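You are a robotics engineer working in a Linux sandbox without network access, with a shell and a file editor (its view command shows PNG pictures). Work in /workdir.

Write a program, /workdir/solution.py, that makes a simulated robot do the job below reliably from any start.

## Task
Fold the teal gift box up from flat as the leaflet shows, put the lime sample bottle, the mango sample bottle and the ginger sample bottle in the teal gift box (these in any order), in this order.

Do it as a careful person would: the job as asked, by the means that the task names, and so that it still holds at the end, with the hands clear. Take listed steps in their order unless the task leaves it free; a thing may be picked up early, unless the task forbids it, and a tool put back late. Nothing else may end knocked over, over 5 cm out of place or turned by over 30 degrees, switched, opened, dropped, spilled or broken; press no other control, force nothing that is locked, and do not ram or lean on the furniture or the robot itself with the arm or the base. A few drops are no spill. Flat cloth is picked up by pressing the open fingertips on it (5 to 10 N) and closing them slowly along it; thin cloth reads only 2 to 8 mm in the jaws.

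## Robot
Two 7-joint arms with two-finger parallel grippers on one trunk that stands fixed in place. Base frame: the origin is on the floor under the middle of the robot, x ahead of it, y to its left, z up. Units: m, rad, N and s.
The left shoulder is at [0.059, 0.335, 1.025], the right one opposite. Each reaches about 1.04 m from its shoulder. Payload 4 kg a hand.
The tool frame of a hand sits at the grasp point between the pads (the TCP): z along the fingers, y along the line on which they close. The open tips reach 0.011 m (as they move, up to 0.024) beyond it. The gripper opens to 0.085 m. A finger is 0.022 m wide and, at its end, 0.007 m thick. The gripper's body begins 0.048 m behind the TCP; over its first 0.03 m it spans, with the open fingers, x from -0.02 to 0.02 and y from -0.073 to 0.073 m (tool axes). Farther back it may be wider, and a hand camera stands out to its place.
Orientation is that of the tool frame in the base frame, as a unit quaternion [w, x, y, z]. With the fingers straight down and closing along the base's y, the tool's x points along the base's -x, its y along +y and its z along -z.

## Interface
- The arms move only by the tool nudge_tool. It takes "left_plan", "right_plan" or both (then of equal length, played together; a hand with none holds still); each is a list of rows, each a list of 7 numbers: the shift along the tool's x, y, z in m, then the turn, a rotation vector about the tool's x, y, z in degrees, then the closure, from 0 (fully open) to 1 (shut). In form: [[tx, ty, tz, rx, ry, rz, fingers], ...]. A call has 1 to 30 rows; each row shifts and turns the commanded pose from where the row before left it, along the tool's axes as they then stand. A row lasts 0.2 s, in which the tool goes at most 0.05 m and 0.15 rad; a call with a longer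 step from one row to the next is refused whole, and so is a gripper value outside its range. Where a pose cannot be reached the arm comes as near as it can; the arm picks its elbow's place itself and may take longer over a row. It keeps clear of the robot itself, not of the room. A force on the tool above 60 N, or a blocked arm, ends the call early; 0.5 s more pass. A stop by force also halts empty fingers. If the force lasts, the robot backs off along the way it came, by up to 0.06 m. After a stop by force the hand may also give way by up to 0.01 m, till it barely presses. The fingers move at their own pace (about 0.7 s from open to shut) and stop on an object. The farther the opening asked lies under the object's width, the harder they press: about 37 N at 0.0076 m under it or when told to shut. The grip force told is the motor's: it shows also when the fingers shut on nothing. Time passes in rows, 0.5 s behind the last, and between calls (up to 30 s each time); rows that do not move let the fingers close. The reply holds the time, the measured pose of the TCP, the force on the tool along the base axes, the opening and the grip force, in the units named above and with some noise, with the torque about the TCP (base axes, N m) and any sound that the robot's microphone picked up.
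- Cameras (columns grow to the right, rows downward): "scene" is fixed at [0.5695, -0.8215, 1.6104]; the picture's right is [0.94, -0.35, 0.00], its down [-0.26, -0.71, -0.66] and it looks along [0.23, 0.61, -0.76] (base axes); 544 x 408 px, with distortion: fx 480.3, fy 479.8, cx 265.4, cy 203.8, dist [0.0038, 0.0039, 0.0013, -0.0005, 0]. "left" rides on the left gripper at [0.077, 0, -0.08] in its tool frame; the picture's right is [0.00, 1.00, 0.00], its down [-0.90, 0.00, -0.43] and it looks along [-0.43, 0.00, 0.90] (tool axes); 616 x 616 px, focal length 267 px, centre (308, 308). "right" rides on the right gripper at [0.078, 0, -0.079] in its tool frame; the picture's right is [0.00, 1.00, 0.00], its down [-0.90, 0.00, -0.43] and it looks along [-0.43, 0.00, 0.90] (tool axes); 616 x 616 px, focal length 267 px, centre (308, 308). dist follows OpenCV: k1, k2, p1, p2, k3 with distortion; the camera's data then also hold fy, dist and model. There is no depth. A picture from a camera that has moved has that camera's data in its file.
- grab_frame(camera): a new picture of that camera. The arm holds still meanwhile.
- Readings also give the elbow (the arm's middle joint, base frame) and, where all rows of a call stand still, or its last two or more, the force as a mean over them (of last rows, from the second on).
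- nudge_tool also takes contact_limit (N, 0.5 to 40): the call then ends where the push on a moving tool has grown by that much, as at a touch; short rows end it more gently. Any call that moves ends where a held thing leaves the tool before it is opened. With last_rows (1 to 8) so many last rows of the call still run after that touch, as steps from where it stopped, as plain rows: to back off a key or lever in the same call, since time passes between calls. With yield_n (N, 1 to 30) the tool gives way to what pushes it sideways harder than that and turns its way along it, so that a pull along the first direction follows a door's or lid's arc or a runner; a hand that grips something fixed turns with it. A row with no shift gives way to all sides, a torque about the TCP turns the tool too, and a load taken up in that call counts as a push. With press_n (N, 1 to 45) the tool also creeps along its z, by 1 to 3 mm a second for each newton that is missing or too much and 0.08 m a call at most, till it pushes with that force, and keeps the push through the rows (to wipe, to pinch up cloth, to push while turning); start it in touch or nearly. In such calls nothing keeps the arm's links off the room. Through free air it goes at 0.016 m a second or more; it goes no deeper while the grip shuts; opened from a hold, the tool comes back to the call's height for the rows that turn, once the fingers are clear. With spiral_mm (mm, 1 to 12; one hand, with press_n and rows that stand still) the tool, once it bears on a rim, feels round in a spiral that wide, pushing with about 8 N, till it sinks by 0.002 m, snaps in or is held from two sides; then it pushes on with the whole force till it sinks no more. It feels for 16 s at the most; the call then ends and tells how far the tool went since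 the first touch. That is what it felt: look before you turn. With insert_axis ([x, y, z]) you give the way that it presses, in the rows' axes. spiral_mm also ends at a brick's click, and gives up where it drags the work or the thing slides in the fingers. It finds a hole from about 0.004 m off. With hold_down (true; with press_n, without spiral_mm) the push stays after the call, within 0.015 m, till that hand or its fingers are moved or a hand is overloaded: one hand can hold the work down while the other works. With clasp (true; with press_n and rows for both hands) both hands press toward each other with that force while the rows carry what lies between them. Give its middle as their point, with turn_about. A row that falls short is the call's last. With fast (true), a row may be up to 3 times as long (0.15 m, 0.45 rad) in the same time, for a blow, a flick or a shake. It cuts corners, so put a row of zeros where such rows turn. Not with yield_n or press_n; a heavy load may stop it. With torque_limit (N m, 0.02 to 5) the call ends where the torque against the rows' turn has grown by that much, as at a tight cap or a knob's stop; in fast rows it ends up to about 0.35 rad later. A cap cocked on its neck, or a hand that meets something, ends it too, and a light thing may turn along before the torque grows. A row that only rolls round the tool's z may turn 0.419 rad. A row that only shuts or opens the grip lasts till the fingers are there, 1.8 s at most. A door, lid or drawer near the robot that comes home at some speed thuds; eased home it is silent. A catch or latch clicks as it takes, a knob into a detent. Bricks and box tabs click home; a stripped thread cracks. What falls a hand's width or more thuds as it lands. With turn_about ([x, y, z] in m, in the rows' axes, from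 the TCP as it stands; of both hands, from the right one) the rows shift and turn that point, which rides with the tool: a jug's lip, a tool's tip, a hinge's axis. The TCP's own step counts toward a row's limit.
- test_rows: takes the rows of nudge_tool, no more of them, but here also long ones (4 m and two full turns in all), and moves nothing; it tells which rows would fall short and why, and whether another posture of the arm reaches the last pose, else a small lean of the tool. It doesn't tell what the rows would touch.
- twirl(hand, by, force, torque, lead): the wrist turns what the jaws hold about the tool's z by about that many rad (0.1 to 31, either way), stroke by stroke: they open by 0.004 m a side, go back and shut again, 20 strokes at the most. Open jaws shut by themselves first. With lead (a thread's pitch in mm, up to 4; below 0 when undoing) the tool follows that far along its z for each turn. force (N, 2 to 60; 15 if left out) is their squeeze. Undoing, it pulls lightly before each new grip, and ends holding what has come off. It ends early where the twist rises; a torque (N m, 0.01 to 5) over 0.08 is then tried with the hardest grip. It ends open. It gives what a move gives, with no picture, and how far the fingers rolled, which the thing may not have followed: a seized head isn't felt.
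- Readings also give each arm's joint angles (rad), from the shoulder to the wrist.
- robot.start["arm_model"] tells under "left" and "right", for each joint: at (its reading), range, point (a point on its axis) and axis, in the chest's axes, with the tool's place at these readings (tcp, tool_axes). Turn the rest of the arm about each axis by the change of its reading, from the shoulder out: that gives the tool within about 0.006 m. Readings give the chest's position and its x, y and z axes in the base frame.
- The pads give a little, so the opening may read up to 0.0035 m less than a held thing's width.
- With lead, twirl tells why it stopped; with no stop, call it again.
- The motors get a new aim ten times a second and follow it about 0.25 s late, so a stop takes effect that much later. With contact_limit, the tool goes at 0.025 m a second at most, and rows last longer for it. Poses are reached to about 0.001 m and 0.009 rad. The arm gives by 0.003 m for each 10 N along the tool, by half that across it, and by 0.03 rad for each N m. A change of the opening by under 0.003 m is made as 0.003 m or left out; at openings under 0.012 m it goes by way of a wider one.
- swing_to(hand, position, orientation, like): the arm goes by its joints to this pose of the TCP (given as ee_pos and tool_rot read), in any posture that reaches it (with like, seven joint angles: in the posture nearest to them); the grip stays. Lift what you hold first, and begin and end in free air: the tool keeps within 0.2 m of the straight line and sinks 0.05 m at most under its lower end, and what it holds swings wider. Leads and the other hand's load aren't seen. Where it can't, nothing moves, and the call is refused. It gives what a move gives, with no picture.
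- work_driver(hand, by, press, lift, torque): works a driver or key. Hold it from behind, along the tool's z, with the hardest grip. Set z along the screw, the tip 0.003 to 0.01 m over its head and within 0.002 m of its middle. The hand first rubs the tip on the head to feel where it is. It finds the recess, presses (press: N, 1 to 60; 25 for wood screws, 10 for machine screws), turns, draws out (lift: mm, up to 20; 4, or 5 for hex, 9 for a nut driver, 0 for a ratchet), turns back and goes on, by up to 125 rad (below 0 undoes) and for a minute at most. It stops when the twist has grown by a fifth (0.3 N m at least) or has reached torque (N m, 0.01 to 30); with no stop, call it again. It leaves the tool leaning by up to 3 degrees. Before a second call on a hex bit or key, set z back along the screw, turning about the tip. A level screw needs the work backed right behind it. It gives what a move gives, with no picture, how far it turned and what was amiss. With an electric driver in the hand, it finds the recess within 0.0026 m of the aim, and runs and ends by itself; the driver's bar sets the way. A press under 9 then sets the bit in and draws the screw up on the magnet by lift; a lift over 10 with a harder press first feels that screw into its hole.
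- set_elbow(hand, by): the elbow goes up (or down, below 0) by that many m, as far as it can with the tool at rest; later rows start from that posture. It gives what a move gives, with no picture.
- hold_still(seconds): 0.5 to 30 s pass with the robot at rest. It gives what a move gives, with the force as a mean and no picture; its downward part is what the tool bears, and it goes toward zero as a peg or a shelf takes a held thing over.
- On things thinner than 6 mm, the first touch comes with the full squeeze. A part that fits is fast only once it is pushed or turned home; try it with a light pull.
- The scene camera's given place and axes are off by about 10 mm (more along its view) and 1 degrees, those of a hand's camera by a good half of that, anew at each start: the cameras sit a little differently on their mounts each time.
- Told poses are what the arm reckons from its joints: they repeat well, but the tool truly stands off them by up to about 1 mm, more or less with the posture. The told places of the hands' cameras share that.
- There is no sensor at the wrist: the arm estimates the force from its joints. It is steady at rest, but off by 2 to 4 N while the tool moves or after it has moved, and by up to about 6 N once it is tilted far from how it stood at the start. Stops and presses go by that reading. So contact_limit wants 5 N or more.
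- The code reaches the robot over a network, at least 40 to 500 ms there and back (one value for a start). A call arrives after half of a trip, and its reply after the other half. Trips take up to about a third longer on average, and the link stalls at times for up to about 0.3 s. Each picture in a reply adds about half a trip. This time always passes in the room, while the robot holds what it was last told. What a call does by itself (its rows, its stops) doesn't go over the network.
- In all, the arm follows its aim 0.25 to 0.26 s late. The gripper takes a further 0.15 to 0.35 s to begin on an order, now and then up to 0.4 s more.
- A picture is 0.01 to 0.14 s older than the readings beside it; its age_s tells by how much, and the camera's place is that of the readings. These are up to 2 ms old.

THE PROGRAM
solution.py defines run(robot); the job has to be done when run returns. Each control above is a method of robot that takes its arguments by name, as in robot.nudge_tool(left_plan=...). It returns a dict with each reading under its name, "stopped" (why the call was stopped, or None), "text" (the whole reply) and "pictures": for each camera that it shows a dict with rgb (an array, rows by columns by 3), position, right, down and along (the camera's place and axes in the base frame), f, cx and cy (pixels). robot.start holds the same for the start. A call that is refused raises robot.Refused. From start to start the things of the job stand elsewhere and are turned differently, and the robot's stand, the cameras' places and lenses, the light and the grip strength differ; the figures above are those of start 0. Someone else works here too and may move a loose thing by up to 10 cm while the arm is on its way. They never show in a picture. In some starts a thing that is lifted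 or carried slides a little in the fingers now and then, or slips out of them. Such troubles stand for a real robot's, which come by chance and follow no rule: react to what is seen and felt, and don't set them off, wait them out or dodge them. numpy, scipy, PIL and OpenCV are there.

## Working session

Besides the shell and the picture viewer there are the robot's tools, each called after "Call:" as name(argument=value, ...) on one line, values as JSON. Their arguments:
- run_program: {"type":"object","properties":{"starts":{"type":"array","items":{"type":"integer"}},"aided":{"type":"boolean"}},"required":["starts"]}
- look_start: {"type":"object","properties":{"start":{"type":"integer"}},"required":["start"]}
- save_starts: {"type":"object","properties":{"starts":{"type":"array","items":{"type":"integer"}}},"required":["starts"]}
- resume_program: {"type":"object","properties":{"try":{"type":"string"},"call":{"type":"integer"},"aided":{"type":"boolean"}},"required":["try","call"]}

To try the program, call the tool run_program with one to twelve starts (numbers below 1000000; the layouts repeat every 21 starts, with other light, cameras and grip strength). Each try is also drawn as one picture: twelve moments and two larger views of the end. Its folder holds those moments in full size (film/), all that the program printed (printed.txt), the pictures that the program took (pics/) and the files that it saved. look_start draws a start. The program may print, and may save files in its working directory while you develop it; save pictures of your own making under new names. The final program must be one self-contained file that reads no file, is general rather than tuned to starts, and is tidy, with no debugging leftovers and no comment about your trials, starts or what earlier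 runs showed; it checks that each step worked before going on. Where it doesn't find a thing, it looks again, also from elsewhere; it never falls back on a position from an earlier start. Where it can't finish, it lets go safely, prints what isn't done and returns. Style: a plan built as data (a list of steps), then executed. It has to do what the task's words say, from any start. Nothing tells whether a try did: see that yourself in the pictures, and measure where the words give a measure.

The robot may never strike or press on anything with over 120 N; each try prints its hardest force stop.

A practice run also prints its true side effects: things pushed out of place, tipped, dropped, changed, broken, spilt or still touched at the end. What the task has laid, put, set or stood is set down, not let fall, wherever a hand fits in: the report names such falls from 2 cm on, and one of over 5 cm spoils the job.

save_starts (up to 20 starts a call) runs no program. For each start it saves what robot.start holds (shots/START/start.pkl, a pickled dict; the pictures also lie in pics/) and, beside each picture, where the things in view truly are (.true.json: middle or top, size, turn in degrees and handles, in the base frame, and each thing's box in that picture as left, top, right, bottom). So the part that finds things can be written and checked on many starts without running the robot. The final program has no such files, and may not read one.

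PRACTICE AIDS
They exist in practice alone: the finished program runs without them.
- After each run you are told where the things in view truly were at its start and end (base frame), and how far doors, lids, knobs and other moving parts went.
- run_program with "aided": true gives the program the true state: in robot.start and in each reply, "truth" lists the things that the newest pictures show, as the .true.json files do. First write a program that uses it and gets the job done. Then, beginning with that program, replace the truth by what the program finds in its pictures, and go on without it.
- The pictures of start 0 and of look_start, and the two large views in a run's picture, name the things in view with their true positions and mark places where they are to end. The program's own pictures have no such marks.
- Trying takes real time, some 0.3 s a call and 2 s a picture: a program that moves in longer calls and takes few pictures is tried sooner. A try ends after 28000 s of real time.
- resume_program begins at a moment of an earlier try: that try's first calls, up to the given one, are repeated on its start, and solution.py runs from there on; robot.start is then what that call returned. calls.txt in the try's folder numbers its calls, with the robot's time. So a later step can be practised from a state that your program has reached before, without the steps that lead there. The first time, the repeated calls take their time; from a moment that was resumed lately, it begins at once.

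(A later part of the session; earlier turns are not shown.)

View /workdir/v/a.png

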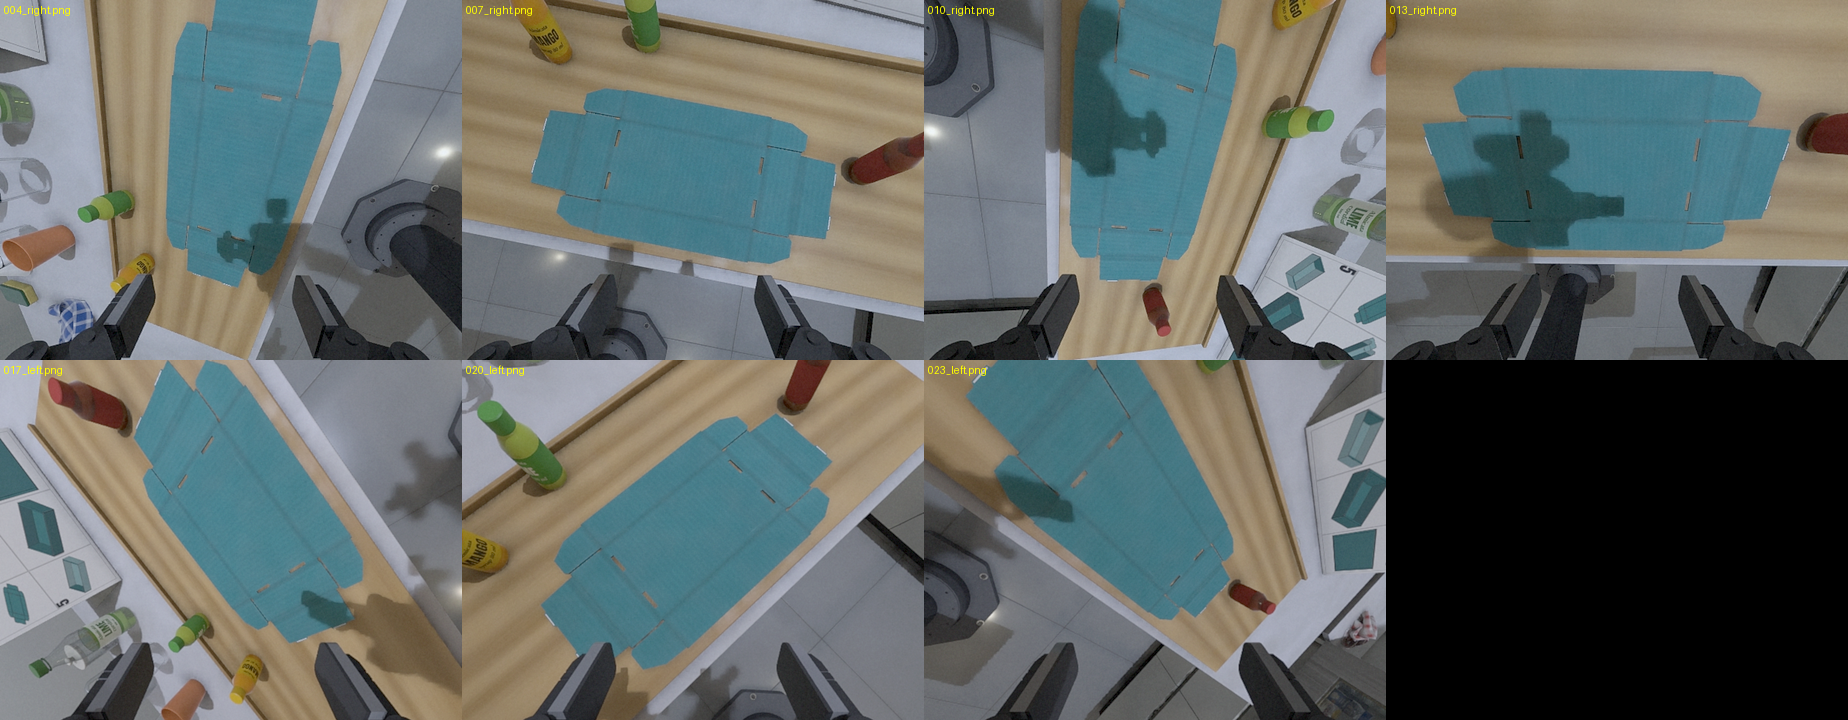

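```bash
cd /workdir && ls && ls src && cat src/a_base.py src/b_arm.py
```

```text
__pycache__
fake.py
kin.py
lg
lib.py
mont.py
pics
runs
shots
solution.py
src
start0
steps.py
t1.py
tt.py
v
vis.py
a_base.py
b_arm.py
dev.py
x_collect.py
"""Fold the teal gift box up from its flat blank and stand the three sample bottles in it.

The right hand shifts, turns and holds the box; the left hand folds whatever hangs over the
board's front edge. Lengths are in metres and angles in degrees. In the box's own frame X runs
across it, away from the robot, and Y along it, toward the end that is being worked on.
"""
from collections import namedtuple

import cv2
import numpy as np
from scipy.optimize import least_squares
from scipy.spatial.transform import Rotation

UP = np.array([0.0, 0.0, 1.0])
DOWN = np.diag([-1.0, 1.0, -1.0])

FULL_OPENING = 0.085
PAD_HALF_WIDTH = 0.011
PAD_THICKNESS = 0.007
WRIST_BEHIND_TCP = 0.31
CAMERA_IN_TOOL = np.array([0.077, 0.0, -0.08])

Pose = namedtuple("Pose", "p R opening")


class Trouble(Exception):
    """A step could not be done."""


# ---------------------------------------------------------------- geometry

def vec(*values):
    return np.array(values, float)


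def rot(axis, angle):
    return Rotation.from_euler(axis, angle, degrees=True).as_matrix()


def cos(angle):
    return np.cos(np.radians(angle))


def sin(angle):
    return np.sin(np.radians(angle))


def wrap(angle, period=360):
    return (angle + period / 2) % period - period / 2


def bearing(v):
    return np.degrees(np.arctan2(v[1], v[0]))


def attitude(heading, lean=0.0, roll=180.0):
    """Fingers down, leaning back from the heading; at roll 180 the camera rides ahead."""
    return rot("z", heading) @ rot("y", -lean) @ rot("z", roll) @ DOWN


def tip_length(opening):
    """How far the fingertips reach beyond the TCP."""
    return np.sqrt(0.0575 ** 2 - (opening / 2 - 0.0055) ** 2) - 0.033


def tips_at(point, R, opening=0.0, x=0.0, y=0.0):
    """The pose that puts the spot (x, y) of the fingertips' plane on the point."""
    return Pose(point - R @ vec(x, y, tip_length(opening)), R, opening)


def tips_against(point, normal, R, opening=0.0):
    """The pose in which the shut tips, or the open +y tip, rest on a face over the point."""
    y = opening / 2 + PAD_THICKNESS / 2 if opening else 0.0
    half = PAD_THICKNESS / 2 if opening else PAD_THICKNESS
    depth = abs(R[:, 0] @ normal) * PAD_HALF_WIDTH + abs(R[:, 1] @ normal) * half
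    return tips_at(point + normal * depth, R, opening, y=y)


def shifted(pose, by, opening=None):
    return Pose(pose.p + by, pose.R, pose.opening if opening is None else opening)


# ---------------------------------------------------------------- arms

class Arm:
    """One arm, moved by absolute poses."""

    def __init__(self, robot, hand):
        self.robot, self.hand, self.reply = robot, hand, robot.start
        self.side = 1 if hand == "left" else -1
        chest = vec(*robot.start["chest position"])
        self.shoulder = chest + robot.start["arm_model"][hand]["point"][1]
        self.aim = self.measured()
        self.heard = ""

    def measured(self):
        w, x, y, z = self.reply[self.hand + "_tool_rot"]
        return Pose(vec(*self.reply[self.hand + "_ee_pos"]),
                    Rotation.from_quat([x, y, z, w]).as_matrix(), self.opening())

    def opening(self):
        return self.reply[self.hand + "_gripper_width"]

    def force(self):
        return vec(*self.reply[self.hand + "_force"])

    def take(self, reply):
        self.reply = reply
        self.heard += "".join(line for line in reply["text"].splitlines() if "heard" in line)

    def resync(self):
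        """Take the measured pose as the commanded one."""
        self.aim = self.measured()._replace(opening=self.aim.opening)

    def wrist(self, pose):
        return pose.p - pose.R[:, 2] * WRIST_BEHIND_TCP - self.shoulder

    def posture(self, pose):
        """Joint angles, roughly, that reach the pose with the elbow up and the wrist unflipped."""
        wrist = self.wrist(pose)
        upper, fore, span = 0.421, 0.314, np.linalg.norm(wrist)
        elbow = np.arccos(np.clip((span ** 2 - upper ** 2 - fore ** 2) / (2 * upper * fore), -1, 1))
        pitch = np.arccos(wrist[2] / span) - np.arctan2(fore * np.sin(elbow), upper + fore * np.cos(elbow))
        local = rot("z", -bearing(wrist)) @ pose.R
        bend = np.arctan2(local[0, 2], local[2, 2]) % (2 * np.pi) - pitch - elbow
        roll = np.arctan2(local[1, 0], -local[1, 1])
        return [-self.side * np.radians(bearing(wrist)), pitch, 0.0, elbow, 0.0, bend, -self.side * roll]

    def reaches(self, pose):
        return 0.29 < np.linalg.norm(self.wrist(pose)) < 0.715 and abs(self.posture(pose)[6]) < 2.7

    def swing(self, pose):
        """Go through free air to the pose, in a known posture."""
        x, y, z, w = Rotation.from_matrix(pose.R).as_quat().tolist()
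        self.take(self.robot.swing_to(hand=self.hand, position=pose.p.tolist(), orientation=[w, x, y, z],
                                      like=[float(q) for q in self.posture(pose)]))
        self.aim = pose._replace(opening=self.aim.opening)
        if self.reply["stopped"]:
            self.resync()
            raise Trouble(f"the {self.hand} arm was stopped: {self.reply['stopped']}")

    def move(self, *poses, step=0.04, **options):
        """Go straight from pose to pose; returns why the move was stopped, or None."""
        path, last = [], self.aim
        for pose in poses:
            turn = Rotation.from_matrix(last.R.T @ pose.R).as_rotvec()
            count = max(1, int(np.ceil(max(np.linalg.norm(pose.p - last.p) / step, np.linalg.norm(turn) / 0.13))))
            for k in np.arange(1, count + 1) / count:
                path.append(Pose(last.p + (pose.p - last.p) * k,
                                 last.R @ Rotation.from_rotvec(turn * k).as_matrix(), pose.opening))
            last = pose
        for first in range(0, len(path), 30):
            rows = []
            for pose in path[first:first + 30]:
                turn = Rotation.from_matrix(self.aim.R.T @ pose.R).as_rotvec(degrees=True)
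                closure = np.clip(1 - pose.opening / FULL_OPENING, 0, 1)
                rows.append([float(v) for v in (*self.aim.R.T @ (pose.p - self.aim.p), *turn, closure)])
                self.aim = pose
            self.take(self.robot.nudge_tool(**{self.hand + "_plan": rows}, **options))
            if "out of reach" in self.reply["text"]:
                self.resync()
                raise Trouble(f"the {self.hand} arm cannot reach its work")
            if self.reply["stopped"]:
                self.resync()
                return self.reply["stopped"]
        return None

    def grip(self, opening):
        return self.move(self.aim._replace(opening=opening))

    def park(self):
        self.swing(Pose(self.shoulder + vec(0.38, -0.02 * self.side, -0.03), attitude(0), 0.0))

    def viewpoint(self, target, R, distance):
        """The pose from which the camera sees the target clear of the fingers."""
        return Pose(target - R @ (distance * vec(-sin(7), 0, cos(7)) + CAMERA_IN_TOOL), R, self.aim.opening)
```

```bash
cd /workdir && cat src/dev.py src/x_collect.py fake.py vis.py mont.py lg
```

```text
# ---- dev logging proxy
import pickle, time
SHORT={'front wall':'F','back wall':'B','right front ear':'rfe','right back ear':'rbe','left front ear':'lfe','left back ear':'lbe','right outer wall':'rO','right wall top':'rT','right inner wall':'rI','left outer wall':'lO','left wall top':'lT','left inner wall':'lI'}
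_F=open('log.txt','w'); _print=print
def print(*a):
    _F.write('   >> '+' '.join(str(x) for x in a)+'\n'); _F.flush(); _print(*a)
class Spy:
    def __init__(s,robot):
        s.seen={}; s._r=robot; s.start=robot.start; s.Refused=robot.Refused; s.n=0; s.T={}; s.shots=[]; s.see(robot.start); s.last=''
        for c,p in robot.start.get('pictures',{}).items(): s.shots.append((0,c,p,dict(s.T)))
    def see(s,r):
        t=r.get('truth'); s.now={}
        for x in ((t['things'] if isinstance(t,dict) else t) if t else []): s.T[x['name']]=x; s.now[x['name']]=x
    def tr(s):
        o=[]; b=s.now.get('teal gift box')
        if b: o.append(f"({b['centre'][0]*1e3:.0f},{b['centre'][1]*1e3:.0f},{b['centre'][2]*1e3:.0f},y{b['yaw']+90:.0f},t{b['tilt']})")
        for k,v in SHORT.items():
            x=s.now.get('teal gift box '+k)
            if x: o.append(f"{v}={x['now']:.0f}")
        for k in('lime','mango','ginger'):
            x=s.now.get(k+' sample bottle')
            if x: o.append(f"{k[0]}({x['centre'][0]*1e3:.0f},{x['centre'][1]*1e3:.0f},{x['centre'][2]*1e3:.0f},t{x.get('tilt')})")
        out=[]
        for x in o:
            k=x.split('=')[0] if '=' in x else x.split('(')[0]
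            if s.seen.get(k,k+'=0')!=x: out.append(x)
            s.seen[k]=x
        return ' '.join(out)
    def __getattr__(s,name):
        f=getattr(s._r,name)
        def g(**k):
            import sys
            fr=sys._getframe(1); who=[]
            while fr and len(who)<1:
                if fr.f_code.co_name not in('move','swing','grip','picture','go','<lambda>','<listcomp>'): who.append(f'{fr.f_code.co_name}:{fr.f_lineno}')
                fr=fr.f_back
            try: r=f(**k)
            except s.Refused as e:
                _F.write(f'REFUSED {who} {name} {e}\n'); _F.flush(); raise
            s.n+=1; s.see(r)
            if name=='grab_frame':
                s.shots.append((s.n,k['camera'],r['pictures'][k['camera']],dict(s.T)))
                _F.write(f"[{s.n}] pic {k['camera']} {who[0]} | {s.tr()}\n"); _F.flush(); return r
            if name=='test_rows': _F.write(f"[{s.n}] test {r['text'][:200]}\n"); return r
            h=k.get('hand') or ('left' if 'left_plan' in k else 'right')
            ex=' '.join(l for l in r['text'].split('\n') if not l.startswith(('time_s','left_','right_','chest')))
            ex=ex.replace("the force on the tool changed by as much as was asked; the commanded pose now lies on the row's line, as far along as the tool got",'touch').replace('the commanded pose is now the measured one','')
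            p=r[h+'_ee_pos']
            _F.write(f"[{s.n}] {r['time_s']:.0f} {who[0]} {name[:2]} {h[0].upper()}({p[0]*1e3:.0f},{p[1]*1e3:.0f},{p[2]*1e3:.0f}) F({','.join(f'{x:.0f}' for x in r[h+'_force'])}) w{r[h+'_gripper_width']*1e3:.1f}"+(f" q({' '.join(f'{x:.1f}' for x in r[h+'_joint angles'])})" if name=='swing_to' else '')+f" {ex[:200]} | {s.tr()}\n"); _F.flush()
            return r
        return g
_run=run
def run(robot):
    spy=Spy(robot)
    try: _run(spy)
    finally: pickle.dump(spy.shots,open('shots.pkl','wb'))


def run(robot):
    L, R = Arm(robot, "left"), Arm(robot, "right")
    C = vec(*robot.T["teal gift box"]["centre"]) + vec(0.008, -0.006, 0)
    L.park()
    for arm, views in ((R, ((15, 90, 0.32), (30, 180, 0.30), (15, 270, 0.32), (0, 180, 0.26))), (L, ((25, 90, 0.34), (35, 180, 0.30), (25, 270, 0.34)))):
        for lean, roll, dist in views:
            head = bearing(C - arm.shoulder) if lean else 0
            pose = arm.viewpoint(C, attitude(head, lean, roll), dist)
            print(arm.reaches(pose), np.round(arm.posture(pose), 1), np.linalg.norm(arm.wrist(pose)))
            arm.swing(pose)
            robot.grab_frame(camera=arm.hand)
        arm.park()
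import pickle,json,glob,numpy as np,runpy,os,sys
from scipy.spatial.transform import Rotation as Rot
class Fake:
    class Refused(Exception): pass
    def __init__(s,n):
        s.start=pickle.load(open(f'/workdir/shots/{n}/start.pkl','rb'))
        T={}
        for f in glob.glob(f'/workdir/shots/{n}/pics/*.true.json'):
            for t in json.load(open(f))['things']: T[t['name']]=t
        s.start['truth']=list(T.values()); s.r=dict(s.start); s.r['text']=''
    def swing_to(s,hand,position,orientation,like):
        s.r=dict(s.r); s.r[hand+'_ee_pos']=position; s.r[hand+'_tool_rot']=orientation; s.r[hand+'_joint angles']=like; return s.r
    def nudge_tool(s,left_plan=None,right_plan=None,**o):
        h='left' if left_plan else 'right'; rows=left_plan or right_plan; assert 1<=len(rows)<=30
        s.r=dict(s.r); p=np.array(s.r[h+'_ee_pos']); w,x,y,z=s.r[h+'_tool_rot']; R=Rot.from_quat([x,y,z,w])
        for r in rows:
            assert np.linalg.norm(r[:3])<=0.05 and np.linalg.norm(np.radians(r[3:6]))<=0.15 and 0<=r[6]<=1
            p=p+R.apply(r[:3]); R=R*Rot.from_rotvec(r[3:6],degrees=True)
        x,y,z,w=R.as_quat(); s.r[h+'_ee_pos']=list(p); s.r[h+'_tool_rot']=[w,x,y,z]; s.r[h+'_gripper_width']=0.085*(1-rows[-1][6]); return s.r
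    def grab_frame(s,camera): return s.r
    def hold_still(s,seconds): return s.r
if __name__=='__main__':
    os.chdir('/tmp'); runpy.run_path('/workdir/solution.py')['run'](Fake(int(sys.argv[1])))
import json,numpy as np,cv2
from PIL import Image
def load(p):
    c=json.load(open(p.replace('.png','.json')))
    c={k:(np.array(v) if isinstance(v,list) else v) for k,v in c.items()}
    c['rgb']=np.array(Image.open(p).convert('RGB')); return c
def proj(c,P):
    d=np.asarray(P)-c['position']; z=d@c['along']; x=d@c['right']/z; y=d@c['down']/z
    if 'dist' in c:
        k1,k2,p1,p2,k3=c['dist']; r2=x*x+y*y; s=1+k1*r2+k2*r2*r2+k3*r2**3
        x,y=x*s+2*p1*x*y+p2*(r2+2*x*x), y*s+p1*(r2+2*y*y)+2*p2*x*y
    return np.stack([c['cx']+c['f']*x,c['cy']+c.get('fy',c['f'])*y],-1)
def ortho(c,x0,x1,y0,y1,z,res):
    X,Y=np.meshgrid(np.arange(x0,x1,res),np.arange(y0,y1,res),indexing='ij')
    uv=proj(c,np.stack([X,Y,np.full_like(X,z)],-1)).astype(np.float32)-0.5
    return cv2.remap(c['rgb'],uv[...,0],uv[...,1],cv2.INTER_CUBIC)
import sys,glob
from PIL import Image,ImageDraw
# usage: mont.py rundir|last  [cols] [scale] [filter...]
a=sys.argv[1:]
d=sorted(glob.glob('runs/*'))[-1] if a[0]=='last' else sorted(glob.glob('runs/'+a[0]+'*'))[0]
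cols=int(a[1]); sc=float(a[2]); 
fs=[f for f in sorted(glob.glob(d+'/pics/*.png')) if '/000_' not in f]
if len(a)>3:
    sel=[]
    for x in a[3:]:
        if ':' in x: sel+=eval('fs['+x+']')
        else: sel+=[f for f in fs if x in f.split('/')[-1]]
    fs=sel
ims=[Image.open(f).convert('RGB') for f in fs]
ims=[(i.crop((0,0,616,480)) if i.size==(616,616) else i) for i in ims]
w=int(616*sc);h=int(480*sc)
W=Image.new('RGB',(w*cols,h*((len(ims)+cols-1)//cols)))
for k,(f,i) in enumerate(zip(fs,ims)):
    s=min(w/i.size[0],h/i.size[1]); i=i.resize((int(i.size[0]*s),int(i.size[1]*s)),Image.LANCZOS).point(lambda v:int(255*(v/255)**0.65))
    ImageDraw.Draw(i).text((4,4),f.split('/')[-1],fill=(255,255,0)); W.paste(i,((k%cols)*w,(k//cols)*h))
W.save('v/a.png'); print(d,len(fs),W.size)
#!/bin/bash
cd /workdir; d=$(ls -d runs/*|tail -1); date +%T; echo $d; sed -E "s/the commanded pose is now the measured one//" $d/log.txt | cut -c1-${1:-330}; tail -5 $d/printed.txt
```

```bash
cd /workdir && cat lib.py steps.py
```

```text
import numpy as np
from scipy.spatial.transform import Rotation as Rot
np.set_printoptions(precision=4,suppress=True,linewidth=200)
def q2R(q): return Rot.from_quat([q[1],q[2],q[3],q[0]]).as_matrix()
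DOWN=np.diag([-1.,1,-1])
def rz(a): return Rot.from_euler('z',a,degrees=True).as_matrix()
def ry(a): return Rot.from_euler('y',a,degrees=True).as_matrix()
def rx(a): return Rot.from_euler('x',a,degrees=True).as_matrix()
def V(*a): return np.array(a,float)
def tipz(w): return 0.011+np.sqrt(0.0575**2-(w/2-0.0055)**2)-0.044
def clo(w): return float(np.clip(1-w/0.085,0,1))
SHORT={'front wall':'F','back wall':'B','right front ear':'rfe','right back ear':'rbe','left front ear':'lfe','left back ear':'lbe','right outer wall':'rO','right wall top':'rT','right inner wall':'rI','left outer wall':'lO','left wall top':'lT','left inner wall':'lI'}
_F=open('log.txt','w')
def print(*a):
    _F.write(' '.join(str(x) for x in a)+'\n'); _F.flush()
class Bot:
    def __init__(s,robot):
        s.robot=robot; s.r=robot.start; s.n=0; s.T={}
        s.cmd={}; s.w={}
        for h in('left','right'):
            s.cmd[h]=s.pose(h); s.w[h]=s.r[h+'_gripper_width']
            if s.w[h]<0.004: s.w[h]=0
        s.take(s.r)
    def pose(s,h): return np.array(s.r[h+'_ee_pos']),q2R(s.r[h+'_tool_rot'])
    def take(s,r):
        if 'left_ee_pos' in r: s.r=r
        t=r.get('truth')
        s.now={}
        if t:
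            for x in (t['things'] if isinstance(t,dict) else t): s.T[x['name']]=x; s.now[x['name']]=x
    def tr(s):
        o=''
        b=s.now.get('teal gift box')
        if b: o+=f"({b['centre'][0]*1e3:.0f},{b['centre'][1]*1e3:.0f},{b['centre'][2]*1e3:.0f} y{b['yaw']+90:.0f} t{b['tilt']}) "
        for k,v in SHORT.items():
            x=s.now.get('teal gift box '+k)
            if x and abs(x['now'])>0.5: o+=f"{v}={x['now']:.0f} "
        return o
    def log(s,tag,hs=('left','right')):
        r=s.r; o=f"[{s.n}] {r['time_s']:.1f} {tag}:"
        for h in hs:
            p,R=s.pose(h); e=(p-s.cmd[h][0])*1000; ea=np.degrees(Rot.from_matrix(s.cmd[h][1].T@R).magnitude())
            o+=f" {h[0].upper()} e({e[0]:.1f},{e[1]:.1f},{e[2]:.1f};{ea:.1f}) F{r[h+'_force']} w{r[h+'_gripper_width']*1000:.1f} q[{' '.join(f'{x:.1f}' for x in r[h+'_joint angles'])}]"
        ex=[l for l in r['text'].split('\n') if not l.startswith(('time_s','left_','right_','chest','left joints','right joints'))]
        print(o,' '.join(ex).replace('the force on the tool changed by as much as was asked; the commanded pose now lies on the row\'s line, as far along as the tool got','touch')[:260],'|',s.tr())
    def pic(s,cam):
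        r=s.robot.grab_frame(camera=cam); s.n+=1; s.take(r); print(f'[{s.n}] pic',cam,s.tr()); return r['pictures'][cam]
    def rows(s,h,poses):
        p0,R0=s.cmd[h]; out=[]
        for p,R,w in poses:
            out.append([float(x) for x in (*(R0.T@(p-p0)),*Rot.from_matrix(R0.T@R).as_rotvec(degrees=True),clo(w))]); p0,R0=p,R
        return out
    def move(s,tag='',left=None,right=None,step=0.04,turn=0.13,sync=False,**o):
        """left/right: list of (p,R,w) waypoints (equal length if both)"""
        P={h:(v if isinstance(v,list) else [v]) for h,v in(('left',left),('right',right)) if v is not None}
        D={h:[] for h in P}; cur={h:(*s.cmd[h],s.w[h]) for h in P}
        for i in range(max(len(v) for v in P.values())):
            W={h:v[min(i,len(v)-1)] for h,v in P.items()}
            W={h:(np.array(v[0],float),v[1],v[2] if len(v)>2 else cur[h][2]) for h,v in W.items()}
            rv={h:Rot.from_matrix(cur[h][1].T@W[h][1]).as_rotvec() for h in P}
            n=max(1,*[int(np.ceil(max(np.linalg.norm(W[h][0]-cur[h][0])/step,np.linalg.norm(rv[h])/turn)-1e-6)) for h in P])
            for h in P:
                for k in range(1,n+1):
                    D[h].append((cur[h][0]+(W[h][0]-cur[h][0])*k/n,cur[h][1]@Rot.from_rotvec(rv[h]*k/n).as_matrix(),W[h][2]))
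                cur[h]=W[h]
        N=len(next(iter(D.values())))
        for a in range(0,N,30):
            r=s.robot.nudge_tool(**{h+'_plan':s.rows(h,D[h][a:a+30]) for h in P},**o); s.n+=1; s.take(r)
            for h in P:
                p,R,w=D[h][a:a+30][-1]; s.cmd[h]=(p,R); s.w[h]=w
            s.log(tag,tuple(P))
            if 'out of reach' in r['text']: raise RuntimeError('reach')
            if r['stopped'] or 'press_n' in o or 'yield_n' in o:
                for h in P: s.cmd[h]=s.pose(h)
            if r['stopped']: break
        if sync:
            for h in P:
                if np.linalg.norm(s.pose(h)[0]-s.cmd[h][0])>0.0015: s.cmd[h]=s.pose(h)
        return r
    def swing(s,h,p,R,like):
        x,y,z,w=Rot.from_matrix(R).as_quat()
        r=s.robot.swing_to(hand=h,position=[float(v) for v in p],orientation=[float(v) for v in(w,x,y,z)],like=[float(v) for v in like]); s.n+=1; s.take(r)
        s.cmd[h]=(np.array(p,float),R); s.log('swing',(h,)); return r
    def still(s,t=0.5):
        r=s.robot.hold_still(seconds=t); s.n+=1; s.take(r); s.log('still'); return r
def at(tip,R,w=0.0,off=(0,0,0)):
    """pose whose point (off + tip length along z) lies at tip"""
    return (np.array(tip,float)-R@(V(*off)+V(0,0,tipz(w))),R,w)
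def touch(P,n,R,w=0.0):
    """pose whose fingertip corner deepest along -n lies in the plane (P,n), near P"""
    c=[V(sx*0.011,sy*(w/2+0.007),0) for sx in(-1,1) for sy in(-1,1)]
    d=np.array([(R@k)@n for k in c]); wt=np.exp(-(d-d.min())/0.001); wt/=wt.sum()
    off=sum(a*k for a,k in zip(wt,c))
    return at(P+n*((R@off)@n-d.min()),R,w,off)
from lib import *
Z0=0.722; UP=V(0,0,1)
def boxpose(b):
    t=b.T['teal gift box']; return V(t['centre'][0],t['centre'][1],Z0), t['yaw']+90
def wrap(a,p=180): return (a+p/2)%p-p/2
def roll_to(b,h,p,a0,a1,w):
    n=int(abs(a1-a0)/80)+1; p0=b.cmd[h][0]
    return [(p0+(p-p0)*k/n,rz(a0+(a1-a0)*k/n)@DOWN,w) for k in range(1,n+1)]
def roll_of(b,h):
    x=b.cmd[h][1][:,0]; a=np.degrees(np.arctan2(-x[1],-x[0]))
    return (a+30)%360-30 if h=='left' else (a-30)%360-330
def hold(b,P,ang,force=25):
    hi=at(P+UP*0.085,DOWN,0.085)[0]
    b.move('tohold',right=roll_to(b,'right',hi,roll_of(b,'right'),ang,0.085)+[at(P+UP*0.008,rz(ang)@DOWN,0.085)])
    b.move('press',right=[(*b.cmd['right'],0.085)]*5,press_n=force,hold_down=True)
def unhold(b):
    p,R=b.pose('right'); b.cmd['right']=(p,R)
    b.move('unhold',right=[(p+UP*0.02,R,0.085),(p+UP*0.1,R,0.085)],step=0.02,sync=True)
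def push_out(b,dist):
    C,psi=boxpose(b)
    Rp=ry(-25)@DOWN; o=(0.011,0,0)
    b.move('pre',left=roll_to(b,'left',V(0.42,0.15,0.95),0,179,0),right=[at(C+V(0.122,0,0.12),Rp,0.085,o)]*2+[at(C+V(0.122,0.0,0.008),Rp,0.085,o)])
    b.move('touch',right=at(C+V(0.122,0.0,-0.012),Rp,0.085,o),step=0.002,contact_limit=5)
    p,R=b.cmd['right']; print('z',(p+R@V(0.011,0,tipz(0.085))))
    b.move('push',right=[(p+V(-0.0115-dist,0,0.0005),R,0.085)],step=0.008)
    b.move('off',right=[(p+V(-dist,0,0.01),R,0.085),(p+V(-dist-0.05,0,0.12),DOWN,0.085)],sync=True)
PARK=V(0.46,0.12,0.90)
def fold_long(b,top=185):
    C,psi=boxpose(b); psi=wrap(psi); F=rz(psi); X=F[:,0]
    hold(b,C+X*0.025,psi-180)
    C,psi=boxpose(b)
    H=C-X*0.0615+UP*0.0015
    Rw=rz(-15)@ry(-58)@rz(180)@DOWN
    def arc(a,r=0.039,lead=0):
        a=np.radians(a); d=-X*np.cos(a)+UP*np.sin(a); n=-X*np.sin(a)-UP*np.cos(a)
        return touch(H+X*lead+r*d+0.0015*n,n,Rw)
    p,R,w=arc(-10)
    b.move('under',left=[(p-X*0.05+UP*0.03,R,0),(p-X*0.04,R,0),(p,R,0)])
    b.move('fold',left=[arc(a,lead=np.interp(a,[0,90,180],[0,0.007,0.004])) for a in range(0,141,10)],step=0.015)
    for a in (150,160,170,180,top): b.move(str(a),left=arc(a,lead=0.004))
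    b.move('back',left=[arc(a,lead=0.003) for a in range(170,59,-15)]+[(H-X*0.08+UP*0.05,Rw,0),(PARK,Rw,0)],sync=True)
    unhold(b)
def turn(b,by,to,via):
    C,psi=boxpose(b); psi=wrap(psi); X=rz(psi)[:,0]
    a0=psi-270
    g=lambda C,a,z,w: at(C-rz(psi+a)[:,0]*0.0615+UP*z,rz(a0+a)@DOWN,w)
    b.move('topinch',right=roll_to(b,'right',g(C,0,0.1,0.05)[0],roll_of(b,'right'),a0,0.05)+[g(C,0,0.02,0.05)])
    b.move('pinch',right=[g(C,0,0.02,0.0)])
    b.move('turn',right=[g(via,0,0.021,0)]+[g(via,a,0.021,0) for a in np.linspace(0,by-psi,int(abs(by)/7)+1)[1:]]+[g(to,by-psi,0.02,0)],step=0.015)
    b.move('open',right=[g(to,by-psi,0.023,0.04)])
    b.move('up',right=[g(to,by-psi,0.11,0.04)],sync=True)

def lean_on(P,n,R,w=0.0,ys=None):
    """fingertip(s) centred over P, resting on the plane (P,n)"""
    ys=ys or (-w/2-0.007,w/2+0.007)
    c=[V(sx*0.011,y,0) for sx in(-1,1) for y in ys]; m=sum(c)/4
    d=min((R@(k-m))@n for k in c)
    return at(P-n*d,R,w,m)
def rollR(b,h,R,p,w,via=None):
    """waypoints to orientation R keeping the roll within range"""
    x=R[:,0]; y=R[:,1]
    a=np.degrees(np.arctan2(-x[1]-y[0],-x[0]+y[1]))
    a=(a+30)%360-30 if h=='left' else (a-30)%360-330
    return roll_to(b,h,p,roll_of(b,h),a,w)+[(p,R,w)]
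def place(b,by,to):
    C,psi=boxpose(b); psi=wrap(psi); a0=psi-270
    g=lambda C,a,z,w: at(C-rz(psi+a)[:,0]*0.0615+UP*z,rz(a0+a)@DOWN,w)
    b.move('topinch',right=roll_to(b,'right',g(C,0,0.1,0.04)[0],roll_of(b,'right'),a0,0.04)+[g(C,0,0.02,0.04)])
    b.move('pinch',right=[g(C,0,0.02,0.0)])
    b.move('turn',right=[g(C+(to-C)*k,(by-psi)*k,0.021,0) for k in np.linspace(0,1,7)[1:]]+[g(to,by-psi,0.02,0)],step=0.015)
    b.move('open',right=[g(to,by-psi,0.023,0.04)])
    b.move('up',right=[g(to,by-psi,0.11,0.04)],sync=True)
def frame(b):
    C,psi=boxpose(b); psi=wrap(psi); F=rz(psi); return C,psi,F,F[:,0],F[:,1]
def ears(b,top=165):
    C,psi,F,X,Y=frame(b)
    R=F@rx(-20)@rz(180)@DOWN
    for s in(-1,1):
        H=C+X*s*0.0615+Y*0.110+UP*0.018
        def arc(a,r=0.036,dz=0):
            a=np.radians(a); d=Y*np.cos(a)-s*X*np.sin(a); n=s*X*np.cos(a)+Y*np.sin(a)
            return lean_on(H+r*d+0.0015*n+UP*dz,n,R)
        if s<0: b.swing('left',*arc(-70,dz=0.14)[:2],[0.3,0.7,-0.25,1.7,0,0.5,-1.0])
        pre=[arc(-70,dz=0.05)]
        b.move('toear',left=pre+[arc(-70)])
        b.move('ear0',left=[arc(a) for a in range(-60,1,15)])
        b.move('ear90',left=[arc(a) for a in range(15,91,15)])
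        b.move('ear135',left=[arc(a) for a in range(105,136,15)])
        b.move('ear',left=[arc(a) for a in (150,top)])
        b.move('ear+',left=[arc(a) for a in (top+10,)])
        b.move('back',left=[arc(a) for a in range(150,59,-15)]+[arc(60,dz=0.05)])
def flap(b):
    C,psi,F,X,Y=frame(b)
    O=C+Y*0.1134+UP*0.0015
    pt=lambda u,z: O+Y*u+UP*z
    R=lambda t: F@rx(-t)@rz(180)@DOWN
    def lift(a,t,r=0.088):
        a=np.radians(a); d=Y*np.cos(a)+UP*np.sin(a); n=Y*np.sin(a)-UP*np.cos(a)
        return lean_on(O+r*d+0.0015*n,n,R(t))
    b.move('out',left=[at(pt(0.135,0.10),R(20)),at(pt(0.135,0.03),R(58)),at(pt(0.125,-0.02),R(58)),at(pt(0.088,-0.02),R(58))])
    b.move('l30',left=[lift(a,58) for a in(0,10,20,30)],step=0.015)
    b.move('l60',left=[lift(a,t) for a,t in((40,54),(50,50),(60,45))],step=0.015)
    b.pic('left')
    b.move('l80',left=[lift(a,t) for a,t in((70,40),(80,35))],step=0.015)
    b.move('l90',left=[lift(90,30,0.083)],step=0.015)
    b.pic('left')
    W=0.036
    def roll(f,t,r,w=W):
        a=np.radians(f); d=-Y*np.sin(a)+UP*np.cos(a); n=Y*np.cos(a)+UP*np.sin(a)
        H=pt(-0.0066*min(1,f/90),0.048)
        return lean_on(H+r*d+0.0015*n,n,R(t),w,(w/2,w/2+0.007))
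    b.move('open',left=[roll(0,30,0.035)]*3)
    for f,t,r in((15,30,0.035),(30,30,0.034),(45,30,0.033),(60,28,0.031),(75,26,0.029),(90,24,0.027)):
        b.move(f'r{f}',left=[roll(f,t,r)],step=0.005)
        if f%45==0: b.pic('left')
def tuck(b):
    C,psi,F,X,Y=frame(b)
    O=C+Y*0.1134+UP*0.0015
    pt=lambda u,z: O+Y*u+UP*z
    R=lambda t: F@rx(-t)@rz(180)@DOWN
    def g(u,z,t,w): return at(pt(u/1e3,z/1e3),R(t),w/1e3,(0,w/2e3,0))
    for k,a in enumerate([(-31,40,20,36),(-31,30,15,36),(-30,24,10,32),(-24,21,5,26),(-17,19,0,20),(-11,18,0,15)]):
        b.move(str(a),left=[g(*a)],step=0.004)
        if k in(1,3,5): b.pic('left')
    p,Rr,w=g(-8,18,0,9.5)
    b.move('shut',left=[(p,Rr,w)]*3)
    b.move('shut',left=[(p,Rr,0)]*3)
    b.pic('left')
    b.move('open',left=[(p+UP*0.003,Rr,0.035)])
    b.move('up',left=[(p+UP*0.06,Rr,0.035)])
    b.pic('left')
def pinch_turn(b,by,to,via=None,a_off=-270):
    """turn so that the box's yaw changes by `by`"""
    C,psi,F,X,Y=frame(b); a0=psi+a_off
    g=lambda C,a,z,w: at(C-rz(psi+a)[:,0]*0.0615+UP*z,rz(a0+a)@DOWN,w)
    b.move('topinch',right=roll_to(b,'right',g(C,0,0.1,0.04)[0],roll_of(b,'right'),a0,0.04)+[g(C,0,0.02,0.04)])
    b.move('pinch',right=[g(C,0,0.02,0.0)])
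    via=to if via is None else via
    b.move('turn',right=[g(via,0,0.021,0)]+[g(via,a,0.021,0) for a in np.linspace(0,by,int(abs(by)/7)+2)[1:]]+[g(to,by,0.02,0)],step=0.015)
    b.move('open',right=[g(to,by,0.023,0.04)])
    b.move('up',right=[g(to,by,0.11,0.04)],sync=True)
def ears2(b,top=175):
    C,psi,F,X,Y=frame(b)
    R=F@rx(-20)@rz(180)@DOWN
    for s in(-1,1):
        H=C+X*s*0.0615+Y*0.110+UP*0.018
        def arc(a,r=0.036,dz=0):
            a=np.radians(a); d=Y*np.cos(a)-s*X*np.sin(a); n=s*X*np.cos(a)+Y*np.sin(a)
            return lean_on(H+r*d+0.0015*n+UP*dz,n,R)
        if s<0: b.swing('left',*arc(-70,dz=0.14)[:2],[0.3,0.7,-0.25,1.7,0,0.5,-1.0])
        b.move('ear',left=[arc(-70,dz=0.05)]+[arc(a) for a in np.linspace(-70,top,14)])
        b.move('back',left=[arc(a) for a in range(150,59,-30)]+[arc(60,dz=0.05)])
def end(b):
    C,psi,F,X,Y=frame(b)
    O=C+Y*0.1134+UP*0.0015
    pt=lambda u,z: O+Y*u+UP*z
    R=lambda t: F@rx(-t)@rz(180)@DOWN
    def lift(a,t,r=0.088):
        a=np.radians(a); d=Y*np.cos(a)+UP*np.sin(a); n=Y*np.sin(a)-UP*np.cos(a)
        return lean_on(O+r*d+0.0015*n,n,R(t))
    def roll(f,t,r,w=0.036):
        a=np.radians(f); d=-Y*np.sin(a)+UP*np.cos(a); n=Y*np.cos(a)+UP*np.sin(a)
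        H=pt(-0.0066*min(1,f/90),0.048)
        return lean_on(H+r*d+0.0015*n,n,R(t),w,(w/2,w/2+0.007))
    def g(u,z,t,w): return at(pt(u/1e3,z/1e3),R(t),w/1e3,(0,w/2e3,0))
    b.move('out',left=[at(pt(0.135,0.10),R(20)),at(pt(0.135,0.03),R(58)),at(pt(0.125,-0.02),R(58)),at(pt(0.088,-0.02),R(58))])
    b.move('lift',left=[lift(a,np.interp(a,[30,80],[58,35])) for a in range(0,81,10)]+[lift(90,30,0.083)],step=0.015)
    b.move('open',left=[roll(0,30,0.035)]*3)
    b.move('roll',left=[roll(*a) for a in((15,30,0.035),(30,30,0.034),(45,30,0.033),(60,28,0.031),(75,26,0.029),(90,24,0.027))]+[g(-31,40,20,36),g(-31,30,15,36)],step=0.005)
    b.move('tuck',left=[g(*a) for a in[(-30,24,10,32),(-24,21,5,26),(-17,19,0,20)]],step=0.002)
    p,Rr,w=g(-8,18,0,9.5)
    b.move('tuck',left=[(p,Rr,0.02)])
    b.move('shut',left=[(p,Rr,0)])
    b.move('open',left=[(p+UP*0.003,Rr,0.035)])
    b.move('up',left=[(p+UP*0.06,Rr,0.035)])
def tuck2(b):
    C,psi,F,X,Y=frame(b)
    O=C+Y*0.1134+UP*0.0015
    pt=lambda u,z: O+Y*u+UP*z
    R=lambda t: F@rx(-t)@rz(180)@DOWN
    def g(u,z,t,w): return at(pt(u/1e3,z/1e3),R(t),w/1e3,(0,w/2e3,0))
    for a in[(-32,20,8,36),(-33,12,3,36),(-33,7,0,36),(-26,7,0,29),(-20,7,0,24)]:
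        b.move(str(a),left=[g(*a)],step=0.003)
    p,Rr,w=g(-7,7,0,9.5)
    b.pic('left')
    b.move('shut',left=[(p,Rr,0)])
    b.still(1)
    b.pic('left')
    b.move('open',left=[(p+UP*0.003,Rr,0.035)])
    b.move('up',left=[(p+UP*0.06,Rr,0.035)])
    b.pic('left')
```

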